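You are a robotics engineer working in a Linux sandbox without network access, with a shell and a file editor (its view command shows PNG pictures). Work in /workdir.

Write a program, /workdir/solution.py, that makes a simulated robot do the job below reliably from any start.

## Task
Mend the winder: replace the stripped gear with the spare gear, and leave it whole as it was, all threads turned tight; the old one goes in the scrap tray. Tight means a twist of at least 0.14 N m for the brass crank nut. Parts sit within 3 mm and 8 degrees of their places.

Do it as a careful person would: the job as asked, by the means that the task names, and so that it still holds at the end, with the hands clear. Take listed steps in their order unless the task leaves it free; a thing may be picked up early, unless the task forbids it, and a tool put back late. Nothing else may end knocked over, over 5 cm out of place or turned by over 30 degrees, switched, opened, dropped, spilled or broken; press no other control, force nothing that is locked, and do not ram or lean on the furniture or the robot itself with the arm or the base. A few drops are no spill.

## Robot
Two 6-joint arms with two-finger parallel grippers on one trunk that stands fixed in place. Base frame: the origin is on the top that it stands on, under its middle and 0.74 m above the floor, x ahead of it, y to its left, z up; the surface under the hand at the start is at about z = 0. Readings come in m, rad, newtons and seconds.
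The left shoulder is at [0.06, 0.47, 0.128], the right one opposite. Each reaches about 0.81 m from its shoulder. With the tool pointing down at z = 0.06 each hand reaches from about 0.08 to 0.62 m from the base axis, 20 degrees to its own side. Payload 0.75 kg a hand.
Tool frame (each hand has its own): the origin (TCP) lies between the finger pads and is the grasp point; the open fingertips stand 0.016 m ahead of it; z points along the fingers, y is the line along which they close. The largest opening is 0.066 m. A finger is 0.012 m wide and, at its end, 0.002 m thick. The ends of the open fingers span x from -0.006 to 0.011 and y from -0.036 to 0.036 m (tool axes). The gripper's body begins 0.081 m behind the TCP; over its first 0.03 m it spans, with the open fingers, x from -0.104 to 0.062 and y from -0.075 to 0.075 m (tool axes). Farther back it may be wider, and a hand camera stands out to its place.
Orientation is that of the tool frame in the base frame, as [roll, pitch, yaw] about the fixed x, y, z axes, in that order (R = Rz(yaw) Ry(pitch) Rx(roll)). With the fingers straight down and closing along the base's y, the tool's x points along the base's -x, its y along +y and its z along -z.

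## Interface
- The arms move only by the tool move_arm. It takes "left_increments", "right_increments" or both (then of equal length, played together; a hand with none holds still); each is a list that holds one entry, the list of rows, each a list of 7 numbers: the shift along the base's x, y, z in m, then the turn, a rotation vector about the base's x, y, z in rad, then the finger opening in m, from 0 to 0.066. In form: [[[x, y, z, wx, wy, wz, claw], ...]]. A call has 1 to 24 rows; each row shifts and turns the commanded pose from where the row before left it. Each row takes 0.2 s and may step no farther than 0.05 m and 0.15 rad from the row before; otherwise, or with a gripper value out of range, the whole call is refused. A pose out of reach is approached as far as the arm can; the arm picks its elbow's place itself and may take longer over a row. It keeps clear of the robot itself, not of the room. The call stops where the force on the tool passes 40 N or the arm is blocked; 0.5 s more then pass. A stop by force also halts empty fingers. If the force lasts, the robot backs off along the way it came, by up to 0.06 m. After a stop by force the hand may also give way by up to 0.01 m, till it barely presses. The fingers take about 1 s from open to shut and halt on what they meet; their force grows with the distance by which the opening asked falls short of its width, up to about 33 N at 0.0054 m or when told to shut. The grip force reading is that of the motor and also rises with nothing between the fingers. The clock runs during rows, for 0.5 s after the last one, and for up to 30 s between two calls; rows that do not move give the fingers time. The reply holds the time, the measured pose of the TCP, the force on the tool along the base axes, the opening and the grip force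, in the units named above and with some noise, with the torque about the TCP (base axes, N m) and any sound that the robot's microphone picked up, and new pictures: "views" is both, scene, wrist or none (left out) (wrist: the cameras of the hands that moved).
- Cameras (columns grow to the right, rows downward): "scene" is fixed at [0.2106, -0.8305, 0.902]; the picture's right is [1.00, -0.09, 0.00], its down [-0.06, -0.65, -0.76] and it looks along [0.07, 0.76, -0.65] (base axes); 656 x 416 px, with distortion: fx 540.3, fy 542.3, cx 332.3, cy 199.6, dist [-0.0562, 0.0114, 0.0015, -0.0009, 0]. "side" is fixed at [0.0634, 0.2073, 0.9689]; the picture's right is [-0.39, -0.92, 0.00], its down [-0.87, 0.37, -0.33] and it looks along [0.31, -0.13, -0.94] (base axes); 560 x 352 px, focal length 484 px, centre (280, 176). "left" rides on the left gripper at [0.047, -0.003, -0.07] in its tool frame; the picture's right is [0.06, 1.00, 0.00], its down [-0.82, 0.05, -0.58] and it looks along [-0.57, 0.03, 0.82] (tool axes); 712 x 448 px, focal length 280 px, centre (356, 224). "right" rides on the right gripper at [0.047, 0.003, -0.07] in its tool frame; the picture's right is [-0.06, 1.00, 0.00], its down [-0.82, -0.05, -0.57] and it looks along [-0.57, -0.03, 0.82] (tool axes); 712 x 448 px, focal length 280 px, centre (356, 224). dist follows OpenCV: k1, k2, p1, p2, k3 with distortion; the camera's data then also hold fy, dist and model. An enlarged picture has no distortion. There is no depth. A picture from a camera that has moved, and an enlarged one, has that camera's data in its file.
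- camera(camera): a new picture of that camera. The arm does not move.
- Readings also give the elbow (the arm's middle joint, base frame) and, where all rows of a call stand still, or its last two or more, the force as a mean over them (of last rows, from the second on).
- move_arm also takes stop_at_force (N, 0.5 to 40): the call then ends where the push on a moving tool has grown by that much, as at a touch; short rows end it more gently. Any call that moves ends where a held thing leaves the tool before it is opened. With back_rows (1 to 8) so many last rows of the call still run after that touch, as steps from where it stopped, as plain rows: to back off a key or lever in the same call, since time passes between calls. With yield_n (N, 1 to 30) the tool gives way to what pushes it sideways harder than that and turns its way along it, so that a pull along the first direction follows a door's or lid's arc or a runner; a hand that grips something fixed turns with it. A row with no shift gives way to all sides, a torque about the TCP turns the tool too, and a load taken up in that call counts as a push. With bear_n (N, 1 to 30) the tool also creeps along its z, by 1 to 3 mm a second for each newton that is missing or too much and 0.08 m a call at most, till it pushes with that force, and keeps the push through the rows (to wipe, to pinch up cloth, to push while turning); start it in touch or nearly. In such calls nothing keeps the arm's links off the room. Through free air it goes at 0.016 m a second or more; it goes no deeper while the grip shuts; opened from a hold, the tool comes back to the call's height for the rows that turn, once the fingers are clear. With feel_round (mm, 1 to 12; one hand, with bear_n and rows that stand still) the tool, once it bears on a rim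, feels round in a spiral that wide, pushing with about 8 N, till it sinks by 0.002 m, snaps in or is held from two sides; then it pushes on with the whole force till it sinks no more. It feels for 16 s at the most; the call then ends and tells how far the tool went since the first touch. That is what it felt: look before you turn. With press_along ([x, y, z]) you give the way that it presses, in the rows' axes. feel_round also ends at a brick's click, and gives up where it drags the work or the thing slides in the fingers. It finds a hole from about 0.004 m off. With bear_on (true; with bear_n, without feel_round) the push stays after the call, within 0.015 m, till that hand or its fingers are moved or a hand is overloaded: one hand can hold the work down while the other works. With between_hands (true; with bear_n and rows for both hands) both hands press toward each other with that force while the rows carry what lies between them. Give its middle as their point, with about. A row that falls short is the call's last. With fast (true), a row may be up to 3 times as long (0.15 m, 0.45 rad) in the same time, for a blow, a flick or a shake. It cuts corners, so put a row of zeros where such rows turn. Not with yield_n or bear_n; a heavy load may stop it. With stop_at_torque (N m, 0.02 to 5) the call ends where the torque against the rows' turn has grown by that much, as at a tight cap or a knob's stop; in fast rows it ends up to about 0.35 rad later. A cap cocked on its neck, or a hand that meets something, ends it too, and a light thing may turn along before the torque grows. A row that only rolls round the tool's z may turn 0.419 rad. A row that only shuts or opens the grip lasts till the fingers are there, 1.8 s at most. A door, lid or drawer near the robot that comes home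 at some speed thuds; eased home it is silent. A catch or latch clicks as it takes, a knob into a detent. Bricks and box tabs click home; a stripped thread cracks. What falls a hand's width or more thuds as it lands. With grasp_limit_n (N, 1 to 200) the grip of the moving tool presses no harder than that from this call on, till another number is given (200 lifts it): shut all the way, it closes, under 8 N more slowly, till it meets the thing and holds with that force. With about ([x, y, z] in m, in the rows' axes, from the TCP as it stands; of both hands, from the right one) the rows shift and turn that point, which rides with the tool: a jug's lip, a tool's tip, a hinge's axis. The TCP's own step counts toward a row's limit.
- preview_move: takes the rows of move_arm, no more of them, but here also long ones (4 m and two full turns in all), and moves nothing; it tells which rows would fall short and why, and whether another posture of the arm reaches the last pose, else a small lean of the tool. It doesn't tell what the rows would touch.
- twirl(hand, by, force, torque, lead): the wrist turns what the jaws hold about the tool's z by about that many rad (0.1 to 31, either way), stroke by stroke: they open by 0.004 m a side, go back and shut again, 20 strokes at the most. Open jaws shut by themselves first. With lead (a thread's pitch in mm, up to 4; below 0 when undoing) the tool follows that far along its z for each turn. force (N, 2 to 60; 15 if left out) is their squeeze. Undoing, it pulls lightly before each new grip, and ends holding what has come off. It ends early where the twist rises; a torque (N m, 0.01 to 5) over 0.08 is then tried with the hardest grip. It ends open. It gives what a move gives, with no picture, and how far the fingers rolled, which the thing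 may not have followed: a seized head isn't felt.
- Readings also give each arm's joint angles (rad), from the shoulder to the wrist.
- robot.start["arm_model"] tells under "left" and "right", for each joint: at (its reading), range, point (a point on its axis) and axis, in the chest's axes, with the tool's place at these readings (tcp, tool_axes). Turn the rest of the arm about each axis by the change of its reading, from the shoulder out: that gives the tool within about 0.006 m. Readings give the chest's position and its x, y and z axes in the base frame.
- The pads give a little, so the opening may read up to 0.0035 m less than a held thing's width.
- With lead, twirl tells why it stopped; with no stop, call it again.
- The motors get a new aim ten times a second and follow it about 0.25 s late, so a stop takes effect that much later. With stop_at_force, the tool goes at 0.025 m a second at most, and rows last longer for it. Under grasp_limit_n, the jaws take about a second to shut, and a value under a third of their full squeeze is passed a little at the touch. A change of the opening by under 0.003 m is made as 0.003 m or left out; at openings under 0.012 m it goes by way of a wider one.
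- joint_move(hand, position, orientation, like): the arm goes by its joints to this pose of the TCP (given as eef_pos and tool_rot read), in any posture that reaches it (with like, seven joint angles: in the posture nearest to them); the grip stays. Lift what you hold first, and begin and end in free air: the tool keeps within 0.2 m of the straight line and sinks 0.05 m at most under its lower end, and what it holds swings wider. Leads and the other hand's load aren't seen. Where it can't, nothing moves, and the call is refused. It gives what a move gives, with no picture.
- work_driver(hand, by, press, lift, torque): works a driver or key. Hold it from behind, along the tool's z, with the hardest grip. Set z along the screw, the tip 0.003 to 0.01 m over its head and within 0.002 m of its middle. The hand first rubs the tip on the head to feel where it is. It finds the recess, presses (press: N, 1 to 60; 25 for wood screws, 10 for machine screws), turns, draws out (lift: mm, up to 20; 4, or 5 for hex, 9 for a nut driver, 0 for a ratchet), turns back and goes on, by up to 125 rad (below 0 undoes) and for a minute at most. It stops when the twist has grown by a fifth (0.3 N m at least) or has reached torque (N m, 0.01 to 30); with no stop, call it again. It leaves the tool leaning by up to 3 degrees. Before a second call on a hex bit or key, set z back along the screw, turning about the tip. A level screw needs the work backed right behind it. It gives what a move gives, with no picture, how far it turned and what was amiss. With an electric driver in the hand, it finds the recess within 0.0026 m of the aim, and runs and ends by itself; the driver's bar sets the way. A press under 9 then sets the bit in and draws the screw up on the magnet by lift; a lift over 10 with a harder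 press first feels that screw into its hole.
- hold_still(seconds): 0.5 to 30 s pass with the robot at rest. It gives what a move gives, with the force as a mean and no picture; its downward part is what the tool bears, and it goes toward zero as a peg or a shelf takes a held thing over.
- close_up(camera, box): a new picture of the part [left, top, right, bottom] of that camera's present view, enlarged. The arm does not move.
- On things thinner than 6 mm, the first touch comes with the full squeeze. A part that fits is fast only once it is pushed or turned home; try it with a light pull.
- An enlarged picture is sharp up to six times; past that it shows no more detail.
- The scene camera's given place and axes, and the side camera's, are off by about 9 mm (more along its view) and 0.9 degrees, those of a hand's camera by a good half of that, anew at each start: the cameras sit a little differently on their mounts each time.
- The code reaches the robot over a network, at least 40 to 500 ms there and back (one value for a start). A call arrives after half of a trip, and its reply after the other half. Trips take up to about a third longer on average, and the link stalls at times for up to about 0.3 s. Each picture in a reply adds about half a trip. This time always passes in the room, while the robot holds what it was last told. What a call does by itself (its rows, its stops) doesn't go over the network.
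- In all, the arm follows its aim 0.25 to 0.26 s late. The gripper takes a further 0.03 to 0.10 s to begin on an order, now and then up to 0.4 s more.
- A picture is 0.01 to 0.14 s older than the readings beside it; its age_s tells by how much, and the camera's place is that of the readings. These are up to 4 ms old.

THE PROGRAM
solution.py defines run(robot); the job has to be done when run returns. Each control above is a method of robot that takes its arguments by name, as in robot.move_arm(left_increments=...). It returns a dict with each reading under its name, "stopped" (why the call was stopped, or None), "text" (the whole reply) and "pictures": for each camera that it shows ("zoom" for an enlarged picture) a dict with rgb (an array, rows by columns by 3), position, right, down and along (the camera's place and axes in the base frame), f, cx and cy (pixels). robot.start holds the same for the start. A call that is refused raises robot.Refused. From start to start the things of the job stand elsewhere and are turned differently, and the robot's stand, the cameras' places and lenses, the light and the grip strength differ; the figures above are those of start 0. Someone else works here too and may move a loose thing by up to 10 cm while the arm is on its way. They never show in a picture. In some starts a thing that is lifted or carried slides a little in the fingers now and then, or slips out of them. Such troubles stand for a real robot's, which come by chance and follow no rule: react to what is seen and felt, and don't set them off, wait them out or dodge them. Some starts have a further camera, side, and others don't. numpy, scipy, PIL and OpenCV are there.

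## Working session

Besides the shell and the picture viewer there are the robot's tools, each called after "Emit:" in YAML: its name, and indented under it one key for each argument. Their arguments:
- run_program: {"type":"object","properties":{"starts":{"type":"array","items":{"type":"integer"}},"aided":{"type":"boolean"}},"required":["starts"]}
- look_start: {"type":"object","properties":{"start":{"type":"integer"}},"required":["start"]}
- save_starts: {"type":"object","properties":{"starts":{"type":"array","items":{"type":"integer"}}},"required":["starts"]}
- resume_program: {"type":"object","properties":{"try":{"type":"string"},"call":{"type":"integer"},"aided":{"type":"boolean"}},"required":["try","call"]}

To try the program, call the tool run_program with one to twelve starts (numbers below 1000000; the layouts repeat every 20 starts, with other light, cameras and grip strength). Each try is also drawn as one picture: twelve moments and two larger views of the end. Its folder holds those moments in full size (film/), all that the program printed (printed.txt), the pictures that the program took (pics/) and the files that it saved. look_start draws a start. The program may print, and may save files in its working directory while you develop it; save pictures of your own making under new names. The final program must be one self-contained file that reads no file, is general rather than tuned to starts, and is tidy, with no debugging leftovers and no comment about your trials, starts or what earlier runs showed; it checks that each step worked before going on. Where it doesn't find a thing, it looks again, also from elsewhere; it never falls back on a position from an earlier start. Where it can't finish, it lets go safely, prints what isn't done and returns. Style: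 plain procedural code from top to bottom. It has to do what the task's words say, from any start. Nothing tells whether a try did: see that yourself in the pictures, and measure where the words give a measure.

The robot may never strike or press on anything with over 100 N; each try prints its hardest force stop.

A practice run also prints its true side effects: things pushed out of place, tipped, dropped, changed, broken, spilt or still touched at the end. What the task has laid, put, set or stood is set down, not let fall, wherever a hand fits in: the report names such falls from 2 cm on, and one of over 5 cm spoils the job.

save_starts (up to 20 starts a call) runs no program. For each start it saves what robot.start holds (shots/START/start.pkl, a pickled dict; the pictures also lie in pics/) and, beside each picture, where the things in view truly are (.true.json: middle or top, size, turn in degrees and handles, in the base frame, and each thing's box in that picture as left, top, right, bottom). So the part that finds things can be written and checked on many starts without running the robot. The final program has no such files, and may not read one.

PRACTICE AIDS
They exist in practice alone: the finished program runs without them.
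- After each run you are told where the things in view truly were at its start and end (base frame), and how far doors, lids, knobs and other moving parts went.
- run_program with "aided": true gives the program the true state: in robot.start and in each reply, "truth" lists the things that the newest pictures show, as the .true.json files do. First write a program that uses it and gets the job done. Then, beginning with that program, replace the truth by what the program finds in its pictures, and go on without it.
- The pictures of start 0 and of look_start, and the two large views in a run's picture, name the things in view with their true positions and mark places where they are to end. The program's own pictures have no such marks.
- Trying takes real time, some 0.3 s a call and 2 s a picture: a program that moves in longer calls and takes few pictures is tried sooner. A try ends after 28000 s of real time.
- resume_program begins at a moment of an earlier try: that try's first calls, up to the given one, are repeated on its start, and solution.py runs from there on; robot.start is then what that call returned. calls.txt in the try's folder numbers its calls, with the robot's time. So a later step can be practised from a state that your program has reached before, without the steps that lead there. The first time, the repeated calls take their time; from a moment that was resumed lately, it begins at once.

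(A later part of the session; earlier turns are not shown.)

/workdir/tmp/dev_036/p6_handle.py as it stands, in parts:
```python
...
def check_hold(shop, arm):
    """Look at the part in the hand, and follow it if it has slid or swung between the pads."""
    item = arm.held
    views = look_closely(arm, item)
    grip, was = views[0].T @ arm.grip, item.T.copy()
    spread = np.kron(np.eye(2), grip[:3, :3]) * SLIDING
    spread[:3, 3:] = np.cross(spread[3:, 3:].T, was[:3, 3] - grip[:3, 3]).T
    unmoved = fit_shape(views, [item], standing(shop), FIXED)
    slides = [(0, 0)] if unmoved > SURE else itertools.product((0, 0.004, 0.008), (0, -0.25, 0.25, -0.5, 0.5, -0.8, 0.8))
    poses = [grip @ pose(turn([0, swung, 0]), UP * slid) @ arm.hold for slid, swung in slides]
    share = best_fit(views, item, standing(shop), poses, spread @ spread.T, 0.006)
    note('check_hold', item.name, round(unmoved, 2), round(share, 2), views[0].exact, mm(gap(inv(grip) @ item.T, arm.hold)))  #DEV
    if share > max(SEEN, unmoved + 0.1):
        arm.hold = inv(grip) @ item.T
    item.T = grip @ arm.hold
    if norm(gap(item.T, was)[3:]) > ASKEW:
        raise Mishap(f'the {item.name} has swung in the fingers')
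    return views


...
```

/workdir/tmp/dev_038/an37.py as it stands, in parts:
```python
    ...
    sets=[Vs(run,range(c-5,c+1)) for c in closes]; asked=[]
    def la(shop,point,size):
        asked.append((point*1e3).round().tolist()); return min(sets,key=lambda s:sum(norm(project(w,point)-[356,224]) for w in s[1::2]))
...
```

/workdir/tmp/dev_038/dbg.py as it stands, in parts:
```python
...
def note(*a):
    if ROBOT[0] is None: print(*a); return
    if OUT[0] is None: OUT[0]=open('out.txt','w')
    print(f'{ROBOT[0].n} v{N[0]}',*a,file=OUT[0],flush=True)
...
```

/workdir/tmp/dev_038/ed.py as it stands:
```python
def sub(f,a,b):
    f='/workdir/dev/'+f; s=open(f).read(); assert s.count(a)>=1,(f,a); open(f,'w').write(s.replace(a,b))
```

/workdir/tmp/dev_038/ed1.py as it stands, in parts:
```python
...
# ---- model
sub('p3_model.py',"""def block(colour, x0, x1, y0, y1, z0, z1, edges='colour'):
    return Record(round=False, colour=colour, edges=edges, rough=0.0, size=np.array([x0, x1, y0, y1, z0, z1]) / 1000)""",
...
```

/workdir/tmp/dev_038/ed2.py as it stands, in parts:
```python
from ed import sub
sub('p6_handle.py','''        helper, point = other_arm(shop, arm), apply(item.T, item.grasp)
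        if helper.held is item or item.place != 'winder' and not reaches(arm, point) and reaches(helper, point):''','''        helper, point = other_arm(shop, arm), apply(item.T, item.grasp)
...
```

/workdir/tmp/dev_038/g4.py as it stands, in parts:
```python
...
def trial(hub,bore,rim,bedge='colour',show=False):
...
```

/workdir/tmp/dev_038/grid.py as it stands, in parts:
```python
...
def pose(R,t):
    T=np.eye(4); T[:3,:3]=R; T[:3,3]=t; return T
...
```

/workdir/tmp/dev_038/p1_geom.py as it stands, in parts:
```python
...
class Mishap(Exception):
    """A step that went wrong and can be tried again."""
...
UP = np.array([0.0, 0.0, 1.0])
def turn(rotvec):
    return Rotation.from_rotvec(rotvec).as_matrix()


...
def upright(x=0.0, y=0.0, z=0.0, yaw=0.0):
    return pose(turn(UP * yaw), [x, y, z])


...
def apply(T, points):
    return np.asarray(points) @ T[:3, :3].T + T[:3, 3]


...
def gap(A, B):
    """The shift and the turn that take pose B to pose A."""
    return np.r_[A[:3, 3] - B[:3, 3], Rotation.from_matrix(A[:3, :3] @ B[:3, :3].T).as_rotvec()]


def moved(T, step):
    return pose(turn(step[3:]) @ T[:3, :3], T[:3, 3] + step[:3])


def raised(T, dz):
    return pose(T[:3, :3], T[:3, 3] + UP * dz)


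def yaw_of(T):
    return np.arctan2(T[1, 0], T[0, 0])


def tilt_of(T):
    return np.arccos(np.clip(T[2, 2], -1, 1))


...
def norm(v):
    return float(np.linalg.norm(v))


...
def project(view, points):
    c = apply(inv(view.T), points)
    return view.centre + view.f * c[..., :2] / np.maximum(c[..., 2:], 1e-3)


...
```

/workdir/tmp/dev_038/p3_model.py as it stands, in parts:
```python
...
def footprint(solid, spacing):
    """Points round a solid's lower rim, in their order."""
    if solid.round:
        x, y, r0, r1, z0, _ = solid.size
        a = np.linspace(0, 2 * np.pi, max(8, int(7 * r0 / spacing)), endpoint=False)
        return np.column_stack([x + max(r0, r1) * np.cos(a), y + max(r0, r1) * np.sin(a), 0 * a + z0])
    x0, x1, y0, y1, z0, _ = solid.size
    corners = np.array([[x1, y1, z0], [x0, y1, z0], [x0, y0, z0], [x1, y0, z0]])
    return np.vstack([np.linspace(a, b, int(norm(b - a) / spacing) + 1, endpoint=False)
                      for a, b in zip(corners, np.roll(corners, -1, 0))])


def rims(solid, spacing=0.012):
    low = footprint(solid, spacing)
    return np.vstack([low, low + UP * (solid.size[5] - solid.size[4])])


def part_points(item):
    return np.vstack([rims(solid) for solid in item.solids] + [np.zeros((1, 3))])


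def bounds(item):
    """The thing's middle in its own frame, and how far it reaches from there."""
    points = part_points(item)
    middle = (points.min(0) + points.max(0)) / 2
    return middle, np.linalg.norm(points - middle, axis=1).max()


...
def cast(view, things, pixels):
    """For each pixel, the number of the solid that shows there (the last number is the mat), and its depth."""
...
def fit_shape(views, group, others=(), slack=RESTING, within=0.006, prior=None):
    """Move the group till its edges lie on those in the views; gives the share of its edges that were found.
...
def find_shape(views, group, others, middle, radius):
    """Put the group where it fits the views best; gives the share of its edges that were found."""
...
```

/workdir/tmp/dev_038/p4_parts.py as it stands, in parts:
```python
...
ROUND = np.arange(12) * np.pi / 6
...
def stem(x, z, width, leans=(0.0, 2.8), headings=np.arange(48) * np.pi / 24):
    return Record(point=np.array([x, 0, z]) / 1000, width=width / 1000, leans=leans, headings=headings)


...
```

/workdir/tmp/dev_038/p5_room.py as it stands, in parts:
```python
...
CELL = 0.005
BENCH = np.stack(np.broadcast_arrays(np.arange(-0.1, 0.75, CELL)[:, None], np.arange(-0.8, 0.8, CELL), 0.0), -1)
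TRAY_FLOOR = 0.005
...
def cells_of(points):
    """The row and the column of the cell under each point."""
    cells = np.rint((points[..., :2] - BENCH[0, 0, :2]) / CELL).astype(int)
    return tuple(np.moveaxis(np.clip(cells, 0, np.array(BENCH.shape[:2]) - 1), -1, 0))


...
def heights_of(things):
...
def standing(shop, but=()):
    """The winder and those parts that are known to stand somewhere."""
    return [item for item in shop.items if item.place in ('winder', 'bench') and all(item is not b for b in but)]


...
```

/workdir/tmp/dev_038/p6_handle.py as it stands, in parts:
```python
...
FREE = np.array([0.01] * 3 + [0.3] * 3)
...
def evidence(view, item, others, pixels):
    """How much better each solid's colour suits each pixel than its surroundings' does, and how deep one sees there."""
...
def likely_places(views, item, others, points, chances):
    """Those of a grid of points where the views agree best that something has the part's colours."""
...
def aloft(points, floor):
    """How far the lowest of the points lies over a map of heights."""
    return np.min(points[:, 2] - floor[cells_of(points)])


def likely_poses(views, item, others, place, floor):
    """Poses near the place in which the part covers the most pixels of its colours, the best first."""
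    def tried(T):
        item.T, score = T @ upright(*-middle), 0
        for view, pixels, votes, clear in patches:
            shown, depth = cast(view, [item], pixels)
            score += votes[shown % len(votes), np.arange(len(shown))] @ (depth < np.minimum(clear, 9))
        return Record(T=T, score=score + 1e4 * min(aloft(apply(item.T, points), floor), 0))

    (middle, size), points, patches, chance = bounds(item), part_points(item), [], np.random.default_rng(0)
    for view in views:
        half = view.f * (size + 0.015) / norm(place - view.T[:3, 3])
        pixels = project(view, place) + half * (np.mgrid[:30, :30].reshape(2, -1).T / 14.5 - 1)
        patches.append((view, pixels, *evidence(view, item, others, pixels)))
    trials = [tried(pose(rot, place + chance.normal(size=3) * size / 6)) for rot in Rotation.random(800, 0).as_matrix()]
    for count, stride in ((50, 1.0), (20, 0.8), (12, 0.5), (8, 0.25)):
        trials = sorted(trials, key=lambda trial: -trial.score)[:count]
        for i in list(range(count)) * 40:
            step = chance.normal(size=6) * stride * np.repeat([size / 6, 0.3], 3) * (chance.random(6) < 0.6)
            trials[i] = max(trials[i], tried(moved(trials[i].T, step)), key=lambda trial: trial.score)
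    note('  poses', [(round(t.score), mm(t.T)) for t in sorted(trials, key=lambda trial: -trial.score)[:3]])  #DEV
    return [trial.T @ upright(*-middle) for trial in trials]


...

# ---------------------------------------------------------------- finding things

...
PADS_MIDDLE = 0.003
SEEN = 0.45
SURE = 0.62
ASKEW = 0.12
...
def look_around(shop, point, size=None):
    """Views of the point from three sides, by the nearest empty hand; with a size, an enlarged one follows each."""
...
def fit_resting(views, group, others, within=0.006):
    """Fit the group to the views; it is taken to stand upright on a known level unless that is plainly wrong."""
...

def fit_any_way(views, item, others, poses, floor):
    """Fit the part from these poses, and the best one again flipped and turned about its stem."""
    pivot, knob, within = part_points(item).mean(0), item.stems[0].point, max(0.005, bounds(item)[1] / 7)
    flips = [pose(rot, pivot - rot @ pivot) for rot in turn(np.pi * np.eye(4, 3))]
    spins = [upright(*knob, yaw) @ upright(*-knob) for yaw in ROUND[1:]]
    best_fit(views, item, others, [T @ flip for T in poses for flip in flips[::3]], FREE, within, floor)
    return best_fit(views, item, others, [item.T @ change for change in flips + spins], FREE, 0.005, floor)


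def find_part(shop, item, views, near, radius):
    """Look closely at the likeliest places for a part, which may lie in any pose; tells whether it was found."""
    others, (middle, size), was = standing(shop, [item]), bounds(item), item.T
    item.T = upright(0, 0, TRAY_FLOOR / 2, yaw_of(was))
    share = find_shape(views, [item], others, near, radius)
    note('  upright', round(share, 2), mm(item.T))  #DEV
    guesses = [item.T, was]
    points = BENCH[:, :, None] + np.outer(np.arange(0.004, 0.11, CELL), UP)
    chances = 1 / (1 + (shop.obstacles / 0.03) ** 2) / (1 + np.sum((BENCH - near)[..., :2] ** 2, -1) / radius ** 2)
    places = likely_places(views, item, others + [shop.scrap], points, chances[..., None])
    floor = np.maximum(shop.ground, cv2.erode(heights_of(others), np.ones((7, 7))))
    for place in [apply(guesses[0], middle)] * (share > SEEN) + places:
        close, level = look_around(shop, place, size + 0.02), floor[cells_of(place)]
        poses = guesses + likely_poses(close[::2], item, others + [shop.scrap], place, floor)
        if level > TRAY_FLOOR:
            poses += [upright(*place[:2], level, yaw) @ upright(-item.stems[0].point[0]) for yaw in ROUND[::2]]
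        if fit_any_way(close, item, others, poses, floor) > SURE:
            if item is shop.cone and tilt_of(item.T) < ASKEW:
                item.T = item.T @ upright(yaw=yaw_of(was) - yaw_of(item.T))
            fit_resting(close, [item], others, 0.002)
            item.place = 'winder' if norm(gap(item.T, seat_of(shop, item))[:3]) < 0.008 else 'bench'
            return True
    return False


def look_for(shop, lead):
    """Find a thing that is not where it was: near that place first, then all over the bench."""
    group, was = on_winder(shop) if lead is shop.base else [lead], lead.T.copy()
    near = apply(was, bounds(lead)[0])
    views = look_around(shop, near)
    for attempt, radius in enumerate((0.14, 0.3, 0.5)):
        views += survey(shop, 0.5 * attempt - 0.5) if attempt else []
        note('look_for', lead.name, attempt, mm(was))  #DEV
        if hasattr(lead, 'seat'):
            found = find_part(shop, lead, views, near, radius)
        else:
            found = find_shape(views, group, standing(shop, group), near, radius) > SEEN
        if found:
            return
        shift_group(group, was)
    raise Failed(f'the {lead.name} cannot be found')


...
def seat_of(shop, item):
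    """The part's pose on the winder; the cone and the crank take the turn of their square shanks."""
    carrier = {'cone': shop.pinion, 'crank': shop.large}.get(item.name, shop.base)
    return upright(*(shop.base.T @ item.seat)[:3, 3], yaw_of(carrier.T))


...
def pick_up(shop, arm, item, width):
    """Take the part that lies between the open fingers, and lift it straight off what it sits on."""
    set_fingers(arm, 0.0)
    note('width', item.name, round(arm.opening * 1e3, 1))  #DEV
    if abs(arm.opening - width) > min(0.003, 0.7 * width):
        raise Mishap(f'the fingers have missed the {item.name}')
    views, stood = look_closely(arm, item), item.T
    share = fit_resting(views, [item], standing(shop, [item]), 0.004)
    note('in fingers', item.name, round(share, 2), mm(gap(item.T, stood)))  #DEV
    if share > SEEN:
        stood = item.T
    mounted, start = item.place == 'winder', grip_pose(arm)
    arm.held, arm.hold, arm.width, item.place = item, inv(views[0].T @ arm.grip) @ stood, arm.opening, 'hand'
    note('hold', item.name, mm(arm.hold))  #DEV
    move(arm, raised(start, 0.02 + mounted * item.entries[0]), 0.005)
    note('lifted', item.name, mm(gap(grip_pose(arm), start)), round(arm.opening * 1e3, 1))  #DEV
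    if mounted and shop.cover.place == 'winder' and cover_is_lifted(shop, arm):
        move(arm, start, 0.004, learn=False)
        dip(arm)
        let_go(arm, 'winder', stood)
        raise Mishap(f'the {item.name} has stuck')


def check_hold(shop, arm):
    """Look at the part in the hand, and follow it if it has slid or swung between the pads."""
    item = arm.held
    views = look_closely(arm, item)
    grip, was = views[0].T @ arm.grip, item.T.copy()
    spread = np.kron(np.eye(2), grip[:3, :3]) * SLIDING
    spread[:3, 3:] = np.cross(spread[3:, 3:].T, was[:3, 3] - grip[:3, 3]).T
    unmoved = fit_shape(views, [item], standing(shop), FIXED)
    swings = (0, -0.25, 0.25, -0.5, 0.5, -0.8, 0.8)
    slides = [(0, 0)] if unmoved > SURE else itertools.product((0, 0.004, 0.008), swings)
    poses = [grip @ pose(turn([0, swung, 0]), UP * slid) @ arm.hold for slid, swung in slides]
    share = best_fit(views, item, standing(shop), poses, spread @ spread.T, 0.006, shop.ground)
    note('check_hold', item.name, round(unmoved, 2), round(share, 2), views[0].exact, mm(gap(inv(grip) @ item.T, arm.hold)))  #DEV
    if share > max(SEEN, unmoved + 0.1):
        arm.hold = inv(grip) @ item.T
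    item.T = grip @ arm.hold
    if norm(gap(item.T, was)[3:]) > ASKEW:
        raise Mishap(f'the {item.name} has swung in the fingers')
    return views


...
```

```bash
cd /workdir; cat tmp/a44_[01].txt | python3 -c "
import sys,re,collections
d=collections.defaultdict(list)
for l in sys.stdin:
    m=re.match(r'(\d+ \d+ \d+) (.*) ([\d.]+) \[(.*) \|(.*)\] score (-?\d+) best (-?\d+) mean (\S+) aloft (\S+) (\S+)',l)
    d[m[2]].append(f'{m[1].replace(\" \",\":\")} sh{m[3]} {m[6]}/{m[7]} m{m[8]} a{m[9]},{m[10]}')
for k,v in d.items(): print(k); print('  '+'\n  '.join(sorted(v)))
"
```

```text
crank
  32:21:192 sh0.93 48/52 m0.13 a0.3,0.3
  32:21:37 sh0.94 29/26 m0.08 a0.0,0.0
  32:23:117 sh0.98 27/24 m0.08 a0.1,0.1
  32:34:98 sh0.94 12/8 m0.03 a0.2,0.2
  32:36:71 sh0.94 37/37 m0.1 a-0.0,-0.0
  36:25:37 sh0.88 103/105 m0.27 a-0.0,-0.0
  36:25:52 sh0.94 95/91 m0.25 a0.1,0.1
  36:31:37 sh0.9 70/72 m0.18 a0.1,0.1
  36:31:52 sh0.94 26/24 m0.07 a0.3,0.3
  36:35:139 sh0.94 46/39 m0.13 a0.3,0.3
  36:35:154 sh0.89 108/111 m0.29 a0.4,0.4
  36:35:171 sh0.87 70/74 m0.19 a0.4,0.4
  36:35:188 sh0.97 22/20 m0.06 a0.1,0.1
  36:37:37 sh0.96 28/26 m0.08 a0.1,0.1
  36:39:152 sh0.92 69/67 m0.19 a0.0,0.0
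  38:21:63 sh0.76 -35/1 m-0.09 a-36.0,-78.4
  38:29:36 sh0.94 39/40 m0.11 a-0.2,-0.2
  38:33:62 sh0.95 50/55 m0.13 a18.7,-16.5
cone
  32:21:57 sh0.8 243/236 m0.53 a-4.5,-4.5
  32:21:72 sh0.85 205/193 m0.47 a-4.3,-4.3
  32:21:87 sh0.93 225/224 m0.46 a0.6,0.6
  32:22:44 sh0.92 225/215 m0.47 a-4.3,-4.3
  32:22:59 sh0.93 252/238 m0.51 a0.4,0.4
  32:24:44 sh0.93 261/247 m0.53 a0.4,0.4
  36:26:57 sh0.93 264/249 m0.54 a0.4,0.4
  36:35:44 sh0.84 244/228 m0.54 a-5.1,-5.1
  36:35:59 sh0.94 286/275 m0.57 a0.4,0.4
  36:37:141 sh0.93 291/279 m0.59 a0.4,0.4
  36:37:57 sh0.91 259/255 m0.53 a15.9,-13.7
stripped gear
  32:21:115 sh0.88 323/325 m0.48 a-0.7,-0.7
  32:23:53 sh0.93 241/242 m0.35 a-0.0,-0.0
  36:26:79 sh0.95 156/156 m0.23 a-0.3,-16.0
  36:28:53 sh0.97 337/339 m0.53 a-0.3,-6.3
  36:37:80 sh0.88 339/342 m0.5 a-1.1,-1.1
  36:39:87 sh0.92 284/287 m0.43 a-0.4,-0.9
  37:41:59 sh0.93 288/289 m0.42 a-0.6,-0.6
  37:42:65 sh0.87 209/211 m0.31 a-1.0,-1.0
  37:48:57 sh0.93 291/291 m0.43 a-0.5,-0.5
  38:23:53 sh0.95 211/211 m0.31 a-0.5,-16.0
  38:38:108 sh0.96 260/263 m0.38 a-0.5,-0.5
  38:38:91 sh0.94 55/54 m0.08 a-0.7,-16.1
nut
  32:27:30 sh0.98 -4/18 m-0.01 a-1.4,-1.4
  32:27:45 sh0.85 -37/-33 m-0.11 a1.2,1.2
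  32:27:60 sh0.99 -16/8 m-0.03 a-0.9,-0.9
  32:34:131 sh0.97 72/81 m0.14 a-0.3,-0.3
  32:34:146 sh0.86 -22/-18 m-0.06 a0.6,0.6
  32:36:30 sh0.99 6/26 m0.01 a-1.3,-1.3
  32:36:45 sh0.87 -26/-18 m-0.07 a0.6,0.6
  36:26:30 sh0.98 -4/17 m-0.01 a-0.6,-10.2
  36:37:178 sh0.99 18/30 m0.03 a-0.8,-0.8
  36:39:185 sh0.99 -47/-13 m-0.09 a-0.7,-0.7
  36:39:32 sh0.99 10/35 m0.02 a-0.6,-0.6
  37:47:112 sh0.98 109/112 m0.2 a-0.5,-0.5
  38:20:30 sh0.98 129/137 m0.26 a38.8,-4.7
  38:21:29 sh0.67 -109/0 m-0.21 a-13.7,-35.2
  38:21:42 sh0.85 -76/92 m-0.15 a3.5,-40.0
  38:27:29 sh0.8 -75/130 m-0.15 a3.1,-40.5
  38:27:48 sh0.99 90/97 m0.18 a15.1,15.1
  38:33:30 sh0.97 100/110 m0.2 a39.2,-4.4
  38:35:29 sh0.89 -84/95 m-0.17 a3.5,-40.1
  38:35:48 sh0.81 -16/5 m-0.03 a-1.2,-1.2
  38:35:63 sh0.82 -14/6 m-0.03 a-1.2,-1.2
  38:35:78 sh0.9 -23/-15 m-0.07 a0.7,0.7
cover
  32:21:157 sh0.91 220/209 m0.26 a0.3,0.3
  32:22:76 sh0.87 80/91 m0.09 a-2.7,-2.7
  32:27:124 sh0.88 203/188 m0.25 a0.7,0.7
  32:30:48 sh0.97 358/370 m0.44 a0.3,-8.2
  32:36:101 sh0.91 280/278 m0.36 a8.2,-28.8
  33:22:15 sh0.93 97/86 m0.1 a-0.4,-0.4
  33:22:27 sh0.93 108/93 m0.12 a-0.0,-0.0
  33:22:39 sh0.83 121/114 m0.27 a-0.1,-0.1
  34:24:15 sh0.86 177/172 m0.19 a-0.1,-0.1
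  34:24:27 sh0.83 129/120 m0.28 a-0.1,-0.1
  36:25:123 sh0.89 299/281 m0.34 a-0.0,-0.0
  36:26:134 sh0.92 267/264 m0.32 a0.4,0.4
  36:31:76 sh0.93 183/179 m0.23 a0.2,-20.4
  36:37:122 sh0.96 185/177 m0.21 a3.3,-0.1
  36:39:117 sh0.93 187/157 m0.24 a0.1,0.1
  36:39:71 sh0.94 309/307 m0.4 a0.4,0.4
  37:44:81 sh0.94 154/146 m0.18 a0.5,0.5
spare gear
  32:27:103 sh0.96 325/346 m0.46 a4.9,4.9
  36:25:96 sh0.94 427/432 m0.62 a-0.2,-0.2
  36:26:107 sh0.97 356/362 m0.53 a4.4,4.4
  36:35:90 sh0.96 377/383 m0.57 a-0.1,-0.1
```

```bash
cd /workdir; python3 - <<'E'
import glob,re,collections,numpy as np
A=collections.defaultdict(list);B=collections.defaultdict(list);W=collections.defaultdict(list)
for f in sorted(glob.glob('runs/03[1-8]_*/out.txt')):
    r=f.split('/')[1][1:].replace('_start',':')
    for l in open(f):
        m=re.match(r'(\d+) v(\d+) in fingers (\D+) ([\d.]+)',l)
        if m: A[m[3]].append((float(m[4]),r+':'+m[2]))
        m=re.match(r'(\d+) v(\d+) check_hold (\D+) ([\d.]+) ([\d.]+)',l)
        if m: B[m[3]].append((max(float(m[5]),float(m[4])),r+':'+m[2]))
for n,D in (('in fingers',A),('check_hold',B)):
    print(n)
    for k,v in D.items():
        v.sort(); print(' ',k,len(v),'median',v[len(v)//2][0],' '.join(f'{a}@{b}' for a,b in v[:9]))
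E
for s in 27:113 35:181 20:54; do grep -A14 " v${s#*:} DROP" runs/038_start${s%:*}/out.txt | cut -c1-200; done
```

```text
in fingers
  nut 108 median 0.91 0.0@38:27:39 0.0@38:35:39 0.38@38:35:73 0.53@38:21:56 0.8@31:39:165 0.81@32:27:55 0.84@37:51:119 0.85@36:25:26 0.85@37:51:26
  crank 106 median 0.86 0.58@31:30:33 0.59@32:30:33 0.61@37:43:33 0.62@37:47:33 0.63@32:21:33 0.64@38:20:53 0.65@37:42:33 0.66@31:35:33 0.66@37:50:33
  cone 87 median 0.64 0.48@36:31:68 0.5@31:37:40 0.5@31:38:40 0.51@38:23:40 0.51@38:29:64 0.52@31:34:40 0.52@37:40:40 0.52@37:51:40 0.55@32:34:40
  cover 94 median 0.82 0.5@37:50:67 0.54@32:36:109 0.55@33:22:50 0.6@37:51:79 0.62@31:38:89 0.62@34:24:38 0.63@32:36:143 0.63@36:35:114 0.63@37:46:79
  stripped gear 77 median 0.91 0.75@37:46:50 0.8@31:30:50 0.8@37:42:58 0.8@38:38:101 0.81@36:31:89 0.81@37:47:58 0.81@37:51:50 0.82@31:34:50 0.82@31:38:50
  spare gear 60 median 0.96 0.87@36:35:100 0.93@31:35:59 0.93@37:44:65 0.94@36:35:87 0.94@37:40:65 0.94@37:44:71 0.94@37:51:71 0.95@31:21:65 0.95@31:23:71
check_hold
  nut 130 median 0.92 0.39@38:21:58 0.53@38:27:41 0.59@38:35:41 0.61@38:35:43 0.62@38:27:45 0.64@38:27:43 0.69@38:35:45 0.79@38:35:75 0.81@37:41:31
  crank 127 median 0.94 0.76@32:21:214 0.8@36:39:53 0.82@37:42:122 0.83@36:39:51 0.83@37:43:109 0.84@36:31:49 0.84@37:40:115 0.84@37:43:119 0.85@36:39:174
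  cone 115 median 0.77 0.61@37:40:103 0.62@37:40:101 0.62@37:42:110 0.63@31:23:91 0.63@31:38:101 0.63@32:23:104 0.63@36:31:130 0.63@37:42:112 0.63@37:43:99
  cover 204 median 0.85 0.59@37:51:83 0.63@37:51:81 0.66@37:44:46 0.66@37:51:85 0.67@37:44:91 0.67@37:51:87 0.67@37:51:89 0.69@31:34:77 0.69@31:35:46
  stripped gear 68 median 0.96 0.89@38:29:76 0.9@37:44:52 0.91@36:31:91 0.92@31:23:52 0.92@37:42:60 0.92@38:23:65 0.92@38:38:103 0.93@31:21:52 0.93@37:41:54
  spare gear 91 median 0.9 0.71@31:30:61 0.73@31:35:61 0.74@36:35:108 0.76@32:27:115 0.76@37:50:61 0.78@37:51:73 0.8@31:38:73 0.8@37:44:73 0.81@37:42:92
349 v113 DROP cone [-42.1 0.5 86.4 | -0.0 -0.1 -0.2] base [213.5 -84.9 0.0 | 0.0 -0.0 -134.7]
350 v113 MISHAP the cone has left the fingers
359 v116 look_for cone 0 [244.4 -55.3 87.5 | 0.2 -0.0 -134.7]
359 v116   upright 0.26 [169.8 -103.9 2.5 | 0.0 0.0 -134.7]
359 v116   place [240. -65.  54.] 0.291
359 v116   place [235. 110.  84.] 0.09
359 v116   place [475.  75.  84.] 0.054
368 v122   poses [(226, '[256.3 -32.5 44.1 | 130.9 1.3 151.1]'), (221, '[228.3 -40.9 51.6 | -157.4 36.9 -18.9]'), (221, '[230.2 -39.2 54.5 | 137.6 16.7 -133.4]')]
368 v122   fits [(np.float64(0.08), 0.08, '[240.2 -64.1 35.4 | 0.5 -0.5 -0.0]'), (np.float64(0.08), 0.08, '[240.3 -64.1 35.3 | -0.7 -0.2 120.0]'), (np.float64(0.07), 0.07, '[240.1 -64.0 35.1 | 0.1 0.7
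368 v122   fits [(np.float64(0.03), 0.08, '[240.1 -63.1 35.5 | 1.3 1.1 -60.0]'), (np.float64(0.02), 0.07, '[240.0 -63.5 35.1 | -0.4 -1.1 90.0]'), (np.float64(-0.01), 0.08, '[240.2 -63.1 35.3 | -1.5 0.
380 v128   poses [(29, '[241.3 7.1 63.0 | 176.0 4.7 157.0]'), (27, '[226.1 -46.8 54.6 | -152.8 66.1 -129.3]'), (25, '[243.1 -16.8 54.9 | 139.2 -41.7 113.4]')]
380 v128   fits [(np.float64(0.13), 0.23, '[239.1 0.2 104.2 | 173.0 0.6 157.4]'), (np.float64(0.13), 0.13, '[310.7 179.8 81.1 | -136.0 13.4 -128.7]'), (np.float64(0.12), 0.12, '[188.2 -61.3 70.9 | -15
380 v128   fits [(np.float64(-0.01), 0.14, '[242.0 6.0 52.8 | 8.6 -1.5 -22.7]'), (np.float64(-0.01), 0.14, '[242.1 5.8 53.2 | -7.8 1.6 157.3]'), (np.float64(-0.05), 0.26, '[239.2 -1.7 102.4 | 175.6 -6
389 v134   poses [(203, '[514.3 92.6 109.6 | -23.8 46.9 -129.8]'), (201, '[513.1 92.0 115.7 | 36.5 34.8 -55.8]'), (201, '[514.8 96.5 113.6 | -52.4 -13.3 157.0]')]
389 v134   fits [(np.float64(0.11), 0.26, '[242.0 -55.8 138.8 | -179.0 -1.0 -134.7]'), (np.float64(0.06), 0.21, '[521.9 130.6 84.3 | -61.1 -2.9 170.2]'), (np.float64(0.05), 0.2, '[521.4 132.4 88.0 | -
564 v181 DROP cone [-45.8 -0.3 86.3 | -0.1 0.0 0.1] base [310.6 -101.7 0.0 | 0.0 -0.0 -136.6]
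565 v181 MISHAP the cone has left the fingers
574 v184 look_for cone 0 [343.8 -70.2 86.2 | -0.1 0.0 -136.5]
574 v184   upright 0.19 [464.9 -197.9 2.5 | -0.0 0.0 -136.5]
574 v184   place [330. -70.  49.] 0.255
574 v184   place [490. -55.  74.] 0.121
574 v184   place [365. 105.  84.] 0.08
583 v190   poses [(210, '[328.7 -55.8 52.2 | -146.1 36.6 -14.4]'), (210, '[335.1 -54.0 57.9 | -132.7 1.9 12.7]'), (209, '[326.5 -58.2 51.4 | -140.3 -28.3 63.7]')]
583 v190   fits [(np.float64(0.15), 0.17, '[346.9 -81.5 79.1 | -143.9 -27.9 64.1]'), (np.float64(0.09), 0.18, '[464.5 -197.5 3.4 | 0.9 0.4 -136.5]'), (np.float64(0.07), 0.07, '[331.1 -69.0 37.3 | -0.1
583 v190   fits [(np.float64(-0.29), 0.21, '[347.4 -80.2 78.3 | 145.6 27.3 -115.4]'), (np.float64(-0.29), 0.21, '[347.4 -80.2 78.3 | 145.6 27.3 -115.4]'), (np.float64(-0.29), 0.21, '[347.5 -80.2 78.2 
592 v196   poses [(246, '[518.4 -62.9 98.7 | 25.1 -14.6 -120.1]'), (245, '[516.7 -63.8 102.4 | -9.1 26.2 105.5]'), (245, '[514.7 -63.6 103.7 | 26.1 -1.3 -147.8]')]
592 v196   fits [(np.float64(0.15), 0.15, '[464.8 -198.8 -0.0 | -2.2 -1.1 -136.5]'), (np.float64(0.06), 0.15, '[522.3 -78.9 73.6 | 156.9 -41.3 72.3]'), (np.float64(0.05), 0.2, '[526.4 -79.8 61.7 | 26.
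592 v196   fits [(np.float64(0.16), 0.16, '[464.4 -198.3 0.3 | 1.6 2.2 13.5]'), (np.float64(0.15), 0.15, '[464.2 -198.4 0.2 | 2.4 -1.6 103.5]'), (np.float64(0.15), 0.15, '[465.8 -198.7 -0.4 | 0.7 2.0 
604 v202   poses [(58, '[459.7 86.6 126.1 | 15.8 22.2 -149.7]'), (8, '[421.3 193.9 49.4 | -108.2 -24.5 -137.1]'), (8, '[414.6 197.1 58.3 | -123.6 -44.3 -116.7]')]
604 v202   fits [(np.float64(0.22), 0.27, '[466.8 -197.5 3.4 | -0.4 2.2 -136.5]'), (np.float64(0.11), 0.17, '[433.3 180.6 49.9 | 133.5 66.6 -24.0]'), (np.float64(0.08), 0.12, '[425.6 179.0 45.2 | -90.
246 v54 DROP crank [49.7 -0.4 137.6 | -0.2 0.3 0.9] base [356.9 110.2 -0.0 | -0.0 0.0 -68.1]
247 v54 MISHAP the crank has left the fingers
256 v57 look_for crank 0 [375.4 63.4 140.6 | 0.0 0.2 -67.0]
256 v57   upright 0.26 [354.6 33.5 2.5 | 0.0 0.0 57.8]
256 v57   place [375.  65.  59.] 0.103
256 v57   place [510.  95.  74.] 0.03
256 v57   place [390.  15.  74.] 0.015
265 v63   poses [(64, '[379.8 50.6 64.0 | -159.9 -56.7 -78.5]'), (64, '[382.5 49.8 64.0 | -146.9 -58.1 -90.7]'), (64, '[379.3 49.2 62.3 | -166.7 -54.8 -71.5]')]
265 v63   fits [(np.float64(0.27), 0.27, '[367.3 66.1 55.2 | -178.0 -63.2 -61.5]'), (np.float64(0.26), 0.26, '[366.5 67.7 56.6 | -178.3 -60.6 -61.1]'), (np.float64(0.23), 0.23, '[372.0 69.6 57.0 | -16
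265 v63   fits [(np.float64(0.25), 0.25, '[370.2 67.3 54.9 | -176.1 -62.8 -66.8]'), (np.float64(0.23), 0.23, '[354.2 54.2 55.6 | 133.6 -55.7 -5.4]'), (np.float64(0.2), 0.2, '[389.0 32.0 75.9 | -22.2 6
274 v69   poses [(31, '[537.5 93.1 54.6 | -151.0 -3.0 -77.9]'), (30, '[532.6 87.4 53.0 | -172.2 -13.6 -85.8]'), (29, '[537.4 101.0 49.9 | 124.3 85.0 98.5]')]
274 v69   fits [(np.float64(0.09), 0.24, '[526.8 106.7 71.4 | -148.7 0.6 -80.3]'), (np.float64(0.05), 0.2, '[525.2 106.1 60.2 | 157.2 79.6 139.3]'), (np.float64(0.05), 0.2, '[528.5 106.4 70.7 | -172.5
274 v69   fits [(np.float64(0.09), 0.24, '[526.6 106.0 71.7 | -148.5 1.8 -79.7]'), (np.float64(0.06), 0.21, '[536.1 68.2 68.2 | 146.3 -8.0 99.0]'), (np.float64(0.06), 0.21, '[561.1 59.1 83.4 | 162.0 3
283 v75   poses [(39, '[380.0 43.4 62.9 | 135.4 -59.7 -36.8]'), (37, '[380.7 42.1 60.3 | 128.2 -52.9 -40.3]'), (33, '[385.2 48.0 68.9 | -90.2 -21.6 -103.9]')]
283 v75   fits [(np.float64(0.2), 0.2, '[372.0 63.2 52.4 | 123.5 -57.8 -27.9]'), (np.float64(0.12), 0.29, '[368.5 42.8 46.8 | 74.9 -65.0 32.3]'), (np.float64(0.11), 0.14, '[377.0 58.7 45.0 | 29.6 -4.2
```

```bash
cd /workdir/dev; cat > ../tmp/ed10.py <<'E'
from ed import sub
sub('p3_model.py','''        x, y, r0, r1, z0, _ = solid.size
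        a = np.linspace(0, 2 * np.pi, max(8, int(7 * r0 / spacing)), endpoint=False)
        return np.column_stack([x + max(r0, r1) * np.cos(a), y + max(r0, r1) * np.sin(a), 0 * a + z0])
''','''        x, y, r0, _, z0, _ = solid.size
        a = np.linspace(0, 2 * np.pi, max(8, int(7 * r0 / spacing)), endpoint=False)
        return np.column_stack([x + r0 * np.cos(a), y + r0 * np.sin(a), 0 * a + z0])
''')
sub('p3_model.py','''    low = footprint(solid, spacing)
    return np.vstack([low, low + UP * (solid.size[5] - solid.size[4])])
''','''    low = footprint(solid, spacing)
    taper = (low - low.mean(0)) * (solid.size[3] / solid.size[2] - 1) if solid.round else 0
    return np.vstack([low, low + taper + UP * (solid.size[5] - solid.size[4])])
''')
t=open('p6_handle.py').read()
a,b=t.index('def likely_poses('),t.index('# ---------------------------------------------------------------- finding things')
t=t[:a]+'''def patches_round(views, item, others, place):
    """For each view, a grid of pixels round the place, with the evidence for the part there."""
    patches = []
    for view in views:
        half = view.f * (bounds(item)[1] + 0.015) / norm(place - view.T[:3, 3])
        pixels = project(view, place) + half * (np.mgrid[:30, :30].reshape(2, -1).T / 14.5 - 1)
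        patches.append((view, pixels, *evidence(view, item, others, pixels)))
    return patches


def colour_score(item, patches):
    """How many pixels of its own colours the part covers, less those of other colours."""
    score = 0
    for view, pixels, votes, clear in patches:
        shown, depth = cast(view, [item], pixels)
        score += votes[shown % len(votes), np.arange(len(shown))] @ (depth < np.minimum(clear, 9))
    return score


def likely_poses(item, patches, place, floor):
    """Poses near the place in which the part's colours suit the patches best, and the best one's score."""
    def tried(T):
        item.T = T @ upright(*-middle)
        return Record(T=T, score=colour_score(item, patches) + 1e4 * min(aloft(apply(item.T, points), floor), 0))

    (middle, size), points, chance = bounds(item), part_points(item), np.random.default_rng(0)
    trials = [tried(pose(rot, place + chance.normal(size=3) * size / 6)) for rot in Rotation.random(800, 0).as_matrix()]
    for count, stride in ((50, 1.0), (20, 0.8), (12, 0.5), (8, 0.25)):
        trials = sorted(trials, key=lambda trial: -trial.score)[:count]
        for i in list(range(count)) * 40:
            step = chance.normal(size=6) * stride * np.repeat([size / 6, 0.3], 3) * (chance.random(6) < 0.6)
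            trials[i] = max(trials[i], tried(moved(trials[i].T, step)), key=lambda trial: trial.score)
    note('  poses', [(round(t.score), mm(t.T)) for t in sorted(trials, key=lambda trial: -trial.score)[:3]])  #DEV
    return [trial.T @ upright(*-middle) for trial in trials], max(trial.score for trial in trials)


def best_fit(views, item, others, poses, slack, within, doubt=lambda: 0):
    """Fit the part from each of these poses and keep the best fit; gives its share of edges, less the doubt."""
    fits = []
    for item.T in poses:
        share = fit_shape(views, [item], others, slack, within)
        fits.append((share - doubt(), item.T))
    note('  fits', [(round(float(s), 2), mm(T)) for s, T in sorted(fits, key=lambda fit: -fit[0])[:3]])  #DEV
    share, item.T = max(fits, key=lambda fit: fit[0])
    return share


def fit_any_way(views, item, others, poses, doubt):
    """Fit the part from these poses, and the best one again flipped and turned about its stem."""
    pivot, knob, within = part_points(item).mean(0), item.stems[0].point, max(0.005, bounds(item)[1] / 7)
    flips = [pose(rot, pivot - rot @ pivot) for rot in turn(np.pi * np.eye(4, 3))]
    spins = [upright(*knob, yaw) @ upright(*-knob) for yaw in ROUND[1:]]
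    best_fit(views, item, others, [T @ flip for T in poses for flip in flips[::3]], FREE, within, doubt)
    return best_fit(views, item, others, [item.T @ change for change in flips + spins], FREE, 0.005, doubt)


def fit_at(shop, item, views, place, guesses):
    """Fit the part to close views of the place; a pose is in doubt where it is sunk, aloft or wrong in colour."""
    def doubt():
        points = apply(item.T, part_points(item))
        return (np.interp(aloft(points, floor), [-0.006, -0.0015], [0.5, 0])
                + np.interp(aloft(points, tops), [0.0015, 0.004], [0, 0.15])
                + max(min(score, 60) - colour_score(item, patches), 0) / 300)

    others = standing(shop, [item])
    tops, patches = np.maximum(shop.ground, heights_of(others)), patches_round(views[::2], item, others + [shop.scrap], place)
    floor = np.maximum(shop.ground, cv2.erode(tops, np.ones((7, 7))))
    (poses, score), level = likely_poses(item, patches, place, floor), floor[cells_of(place)]
    if level > TRAY_FLOOR:
        poses += [upright(*place[:2], level, yaw) @ upright(-item.stems[0].point[0]) for yaw in ROUND[::2]]
    return fit_any_way(views, item, others, guesses + poses, doubt)


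'''+t[b:]
a,b=t.index('def fit_any_way(views, item, others, poses, floor)'),t.index('def look_for(')
t=t[:a]+'''def find_part(shop, item, views, near, radius):
    """Look closely at the likeliest places for a part, which may lie in any pose; tells whether it was found."""
    others, (middle, size), was, seat = standing(shop, [item]), bounds(item), item.T, seat_of(shop, item)
    on_shank = [raised(seat, height) for height in np.linspace(0, item.entries[0], 3)]
    guesses = [(best_fit(views, item, others, on_shank, FREE, 0.006), item.T)]
    item.T = upright(0, 0, TRAY_FLOOR / 2, yaw_of(was))
    guesses.append((find_shape(views, [item], others, near, radius), item.T))
    note('  upright', [(round(s, 2), mm(T)) for s, T in guesses])  #DEV
    places = [apply(T, middle) for share, T in sorted(guesses, key=lambda guess: -guess[0]) if share > SEEN]
    points = BENCH[:, :, None] + np.outer(np.arange(0.004, 0.11, CELL), UP)
    chances = 1 / (1 + (shop.obstacles / 0.03) ** 2) / (1 + np.sum((BENCH - near)[..., :2] ** 2, -1) / radius ** 2)
    for place in places + likely_places(views, item, others + [shop.scrap], points, chances[..., None]):
        close = look_around(shop, place, size + 0.02)
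        if fit_at(shop, item, close, place, [T for _, T in guesses] + on_shank + [was]) > SURE:
            if item is shop.cone and tilt_of(item.T) < ASKEW:
                item.T = item.T @ upright(yaw=yaw_of(was) - yaw_of(item.T))
            fit_resting(close, [item], others, 0.002)
            off = gap(item.T, seat)
            mounted = norm(off[:2]) < 0.008 and off[2] < item.entries[0] + 0.002 and tilt_of(item.T) < ASKEW
            item.place = 'winder' if mounted else 'bench'
            return True
    return False


'''+t[b:]
open('p6_handle.py','w').write(t)
sub('p6_handle.py','spread @ spread.T, 0.006, shop.ground)','spread @ spread.T, 0.006)')
sub('p6_handle.py','''    if share > SEEN:
        stood = item.T
    mounted''','''    if share < UNSEEN:
        item.T, shop.lost = stood, item
        raise Mishap(f'what the fingers hold is not the {item.name}')
    stood = item.T if share > SEEN else stood
    mounted''')
sub('p6_handle.py','SEEN = 0.45\n','UNSEEN = 0.3\nSEEN = 0.45\n')
E
PYTHONPATH=. python3 ../tmp/ed10.py; grep -n "fit_any_way\|best_fit(\|likely_poses(" *.py | grep -v "^an\|^x"; sed -i 's/def la(shop,point,size):/def la(shop,point,size):/' an37.py; (timeout 560 python3 an37.py 0 2 038_start2 038_start35 > ../tmp/r0.txt 2>&1 & timeout 560 python3 an37.py 1 2 038_start2 038_start35 > ../tmp/r1.txt 2>&1; wait); cat ../tmp/r[01].txt | sort | cut -c1-200
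```

```text
f1.py:15:    t0=time.time(); Ts=likely_poses(use,item,others,P[1]); print(time.time()-t0)
f4.py:5:t0=time.time(); poses=stands+likely_poses(vs[::2],item,others,place)
f4.py:7:print(best_fit(vs,item,others,poses,FREE,0.005),time.time()-t0); T=item.T
p6_handle.py:69:def likely_poses(item, patches, place, floor):
p6_handle.py:86:def best_fit(views, item, others, poses, slack, within, doubt=lambda: 0):
p6_handle.py:97:def fit_any_way(views, item, others, poses, doubt):
p6_handle.py:102:    best_fit(views, item, others, [T @ flip for T in poses for flip in flips[::3]], FREE, within, doubt)
p6_handle.py:103:    return best_fit(views, item, others, [item.T @ change for change in flips + spins], FREE, 0.005, doubt)
p6_handle.py:117:    (poses, score), level = likely_poses(item, patches, place, floor), floor[cells_of(place)]
p6_handle.py:120:    return fit_any_way(views, item, others, guesses + poses, doubt)
p6_handle.py:215:    guesses = [(best_fit(views, item, others, on_shank, FREE, 0.006), item.T)]
p6_handle.py:398:    share = best_fit(views, item, standing(shop), poses, spread @ spread.T, 0.006)
038_start20 30 was nut 0.98 [375.8 64.0 75.4 | 0.0 1.2 126.7] | now True [375.2 64.6 76.6 | 0.0 -0.0 110.4] 1 1 34
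038_start20 57 was None | now True [375.1 64.6 66.1 | 1.6 18.5 -67.7] 1 3 49
038_start21 29 was nut 0.67 [245.4 35.9 16.1 | 175.3 -0.7 -110.9] | now True [220.0 86.7 76.6 | 0.0 0.0 -81.1] 1 1 27
038_start21 42 was nut 0.85 [220.7 85.3 40.8 | 6.3 1.0 -149.8] | now True [219.9 87.1 76.6 | 0.0 0.0 -111.4] 1 1 32
038_start21 63 was crank 0.76 [198.6 118.0 0.7 | -2.0 -1.0 -55.3] | now False [216.3 89.7 51.7 | -11.8 2.3 -117.6] 4 1 135
038_start21 74 was None | now False [525.1 111.1 81.0 | 143.7 6.4 -85.0] 3 3 89
038_start23 53 was stripped gear 0.95 [326.1 137.4 15.9 | -1.0 -0.7 124.8] | now True [326.0 137.1 16.0 | 0.0 -0.0 30.0] 1 1 34
038_start27 116 was None | now True [244.3 -54.0 52.2 | 0.0 -0.0 -134.7] 1 3 52
038_start27 29 was nut 0.8 [176.9 -120.1 40.4 | 6.1 -0.8 149.9] | now True [178.5 -119.1 76.6 | -0.0 0.0 105.1] 1 1 31
038_start27 48 was nut 0.99 [560.1 -311.3 15.3 | 0.3 1.1 -155.5] | now True [559.6 -311.4 16.0 | -0.0 0.0 -155.5] 1 1 26
038_start27 65 was None | now False [176.1 -119.2 52.3 | -6.4 -1.5 -131.1] 3 3 99
038_start29 36 was crank 0.94 [471.4 -1.3 -0.2 | -0.6 0.0 125.8] | now True [471.2 -1.5 -0.0 | -0.0 0.0 125.9] 1 1 33
038_start35 101 was None | now False [539.8 -201.1 80.9 | 139.8 32.4 -60.0] 3 3 85
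038_start35 184 was None | now True [342.5 -71.3 52.2 | 0.0 -0.0 -136.5] 1 3 47
038_start35 29 was nut 0.89 [274.3 -136.1 40.4 | -3.7 -0.8 -29.8] | now True [274.6 -135.5 76.6 | 0.0 -0.0 -166.8] 1 1 30
038_start35 48 was nut 0.81 [400.4 -492.4 13.8 | 178.9 1.0 90.4] | now True [400.4 -492.4 13.8 | 178.9 1.0 90.4] 1 1 25
038_start35 63 was nut 0.82 [397.0 -498.3 13.9 | -178.4 1.0 -151.6] | now True [397.0 -498.3 13.9 | -178.4 1.0 -151.6] 1 1 25
038_start35 78 was nut 0.9 [339.9 -299.2 15.0 | 89.9 31.1 -4.3] | now True [339.9 -299.2 15.0 | 89.9 31.1 -4.3] 1 1 25
```

```bash
cd /workdir; cut -c1-210 runs/038_start35/out.txt | sed -n '100,160p' | grep -v "stroke\|dip \|fits\|poses\|  free\|settled\|  place" | head -48
```

```text
185 v41 check_hold nut 0.41 0.59 True [5.2 0.1 7.5 | -0.4 52.8 0.4]
185 v41 MISHAP the nut has swung in the fingers
190 v43 check_hold nut 0.21 0.61 True [2.3 -0.0 2.2 | 0.0 12.2 -0.0]
190 v43 MISHAP the nut has swung in the fingers
195 v45 check_hold nut 0.48 0.69 True [-0.2 0.0 0.4 | -0.0 -1.8 0.1]
196 v45 set_down nut [415.7 -458.2 1.2 | 7.2 -4.7 89.7] 2.7
199 v45  stands -8.5
201 v45 MISHAP the nut lay askew in the fingers
209 v48 look_for nut 0 [414.0 -461.9 -7.2 | 7.9 -3.2 90.4]
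209 v48   upright 0.59 [399.2 -491.9 2.5 | 0.0 0.0 90.4]
218 v54 FOUND nut bench [400.4 -492.4 13.8 | 178.9 1.0 90.4] in base [203.5 346.2 13.8 | 178.9 1.0 -132.8]
218 v54 grasp right nut 22.0 [-0.8 -0.1 5.7 | -0.0 -43.6 7.5] [400.4 -493.3 8.2 | 178.2 44.4 81.7]
223 v56 sight nut 0.75 True [400.1 -494.3 13.2 | 179.4 1.0 89.4] d [-0.3 -1.8 -0.7 | -0.0 0.6 -1.0]
227 v56 MISHAP something is in the way of the right hand
228 v56 grasp right nut 23.2 [-0.7 0.4 5.7 | -0.0 -43.6 -30.0] [400.5 -495.1 7.5 | -180.0 44.8 119.4]
232 v58 sight nut 0.49 True [398.3 -491.7 16.9 | 179.6 1.6 88.4] d [-1.8 2.6 3.8 | -0.6 0.2 -1.0]
240 v58 ODD {'stopped': 'stopped in row 3 (right hand): the force on the tool passed its limit at 42 N (the readings are from after the stop); the commanded pose is now the measured one', 'stopped in row 3 (rig
240 v58 MISHAP the right arm was stopped: stopped in row 3 (right hand): the force on the tool passed its limit at 42 N (the readings are from after the stop); the commanded pose is now the measured one
241 v58 grasp right nut 21.9 [1.1 -0.1 14.1 | -0.0 23.6 172.5] [398.3 -491.0 2.8 | -179.8 -25.3 -84.2]
247 v60 sight nut 0.35 True [397.5 -492.8 14.1 | 179.6 1.4 88.7] d [-0.8 -1.1 -2.8 | 0.3 -0.0 0.3]
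247 v60 MISHAP the nut is not where it was
256 v63 look_for nut 0 [398.3 -491.7 16.9 | 179.6 1.6 88.4]
256 v63   upright 0.54 [395.6 -498.0 2.5 | 0.0 0.0 88.4]
267 v69 FOUND nut bench [397.0 -498.3 13.9 | -178.4 1.0 -151.6] in base [210.0 348.2 13.9 | -178.4 1.0 -14.8]
267 v69 grasp right nut 25.1 [0.5 -0.2 5.6 | -0.0 -47.6 157.5] [396.9 -498.9 8.2 | 177.2 47.3 48.9]
273 v71 sight nut 0.66 True [392.7 -502.2 12.3 | -178.4 1.9 -149.1] d [-4.3 -3.8 -1.6 | 0.5 -0.8 2.5]
281 v71 width nut 28.3
283 v73 in fingers nut 0.38 [-7.5 -4.5 -1.3 | -0.2 -0.4 -0.4]
283 v73 hold nut [-1.7 -2.1 -5.3 | -21.7 -43.2 -149.6]
284 v73 lifted nut [-1.5 -3.6 17.4 | -0.0 0.4 -0.9] 28.3
290 v75 check_hold nut 0.63 0.79 True [-0.4 0.4 -0.3 | 0.2 -2.8 -0.2]
291 v75 set_down nut [337.1 -300.2 13.7 | 90.0 68.3 -0.2] 16.0
292 v75  stands 15.9
294 v75 MISHAP the nut lay askew in the fingers
```

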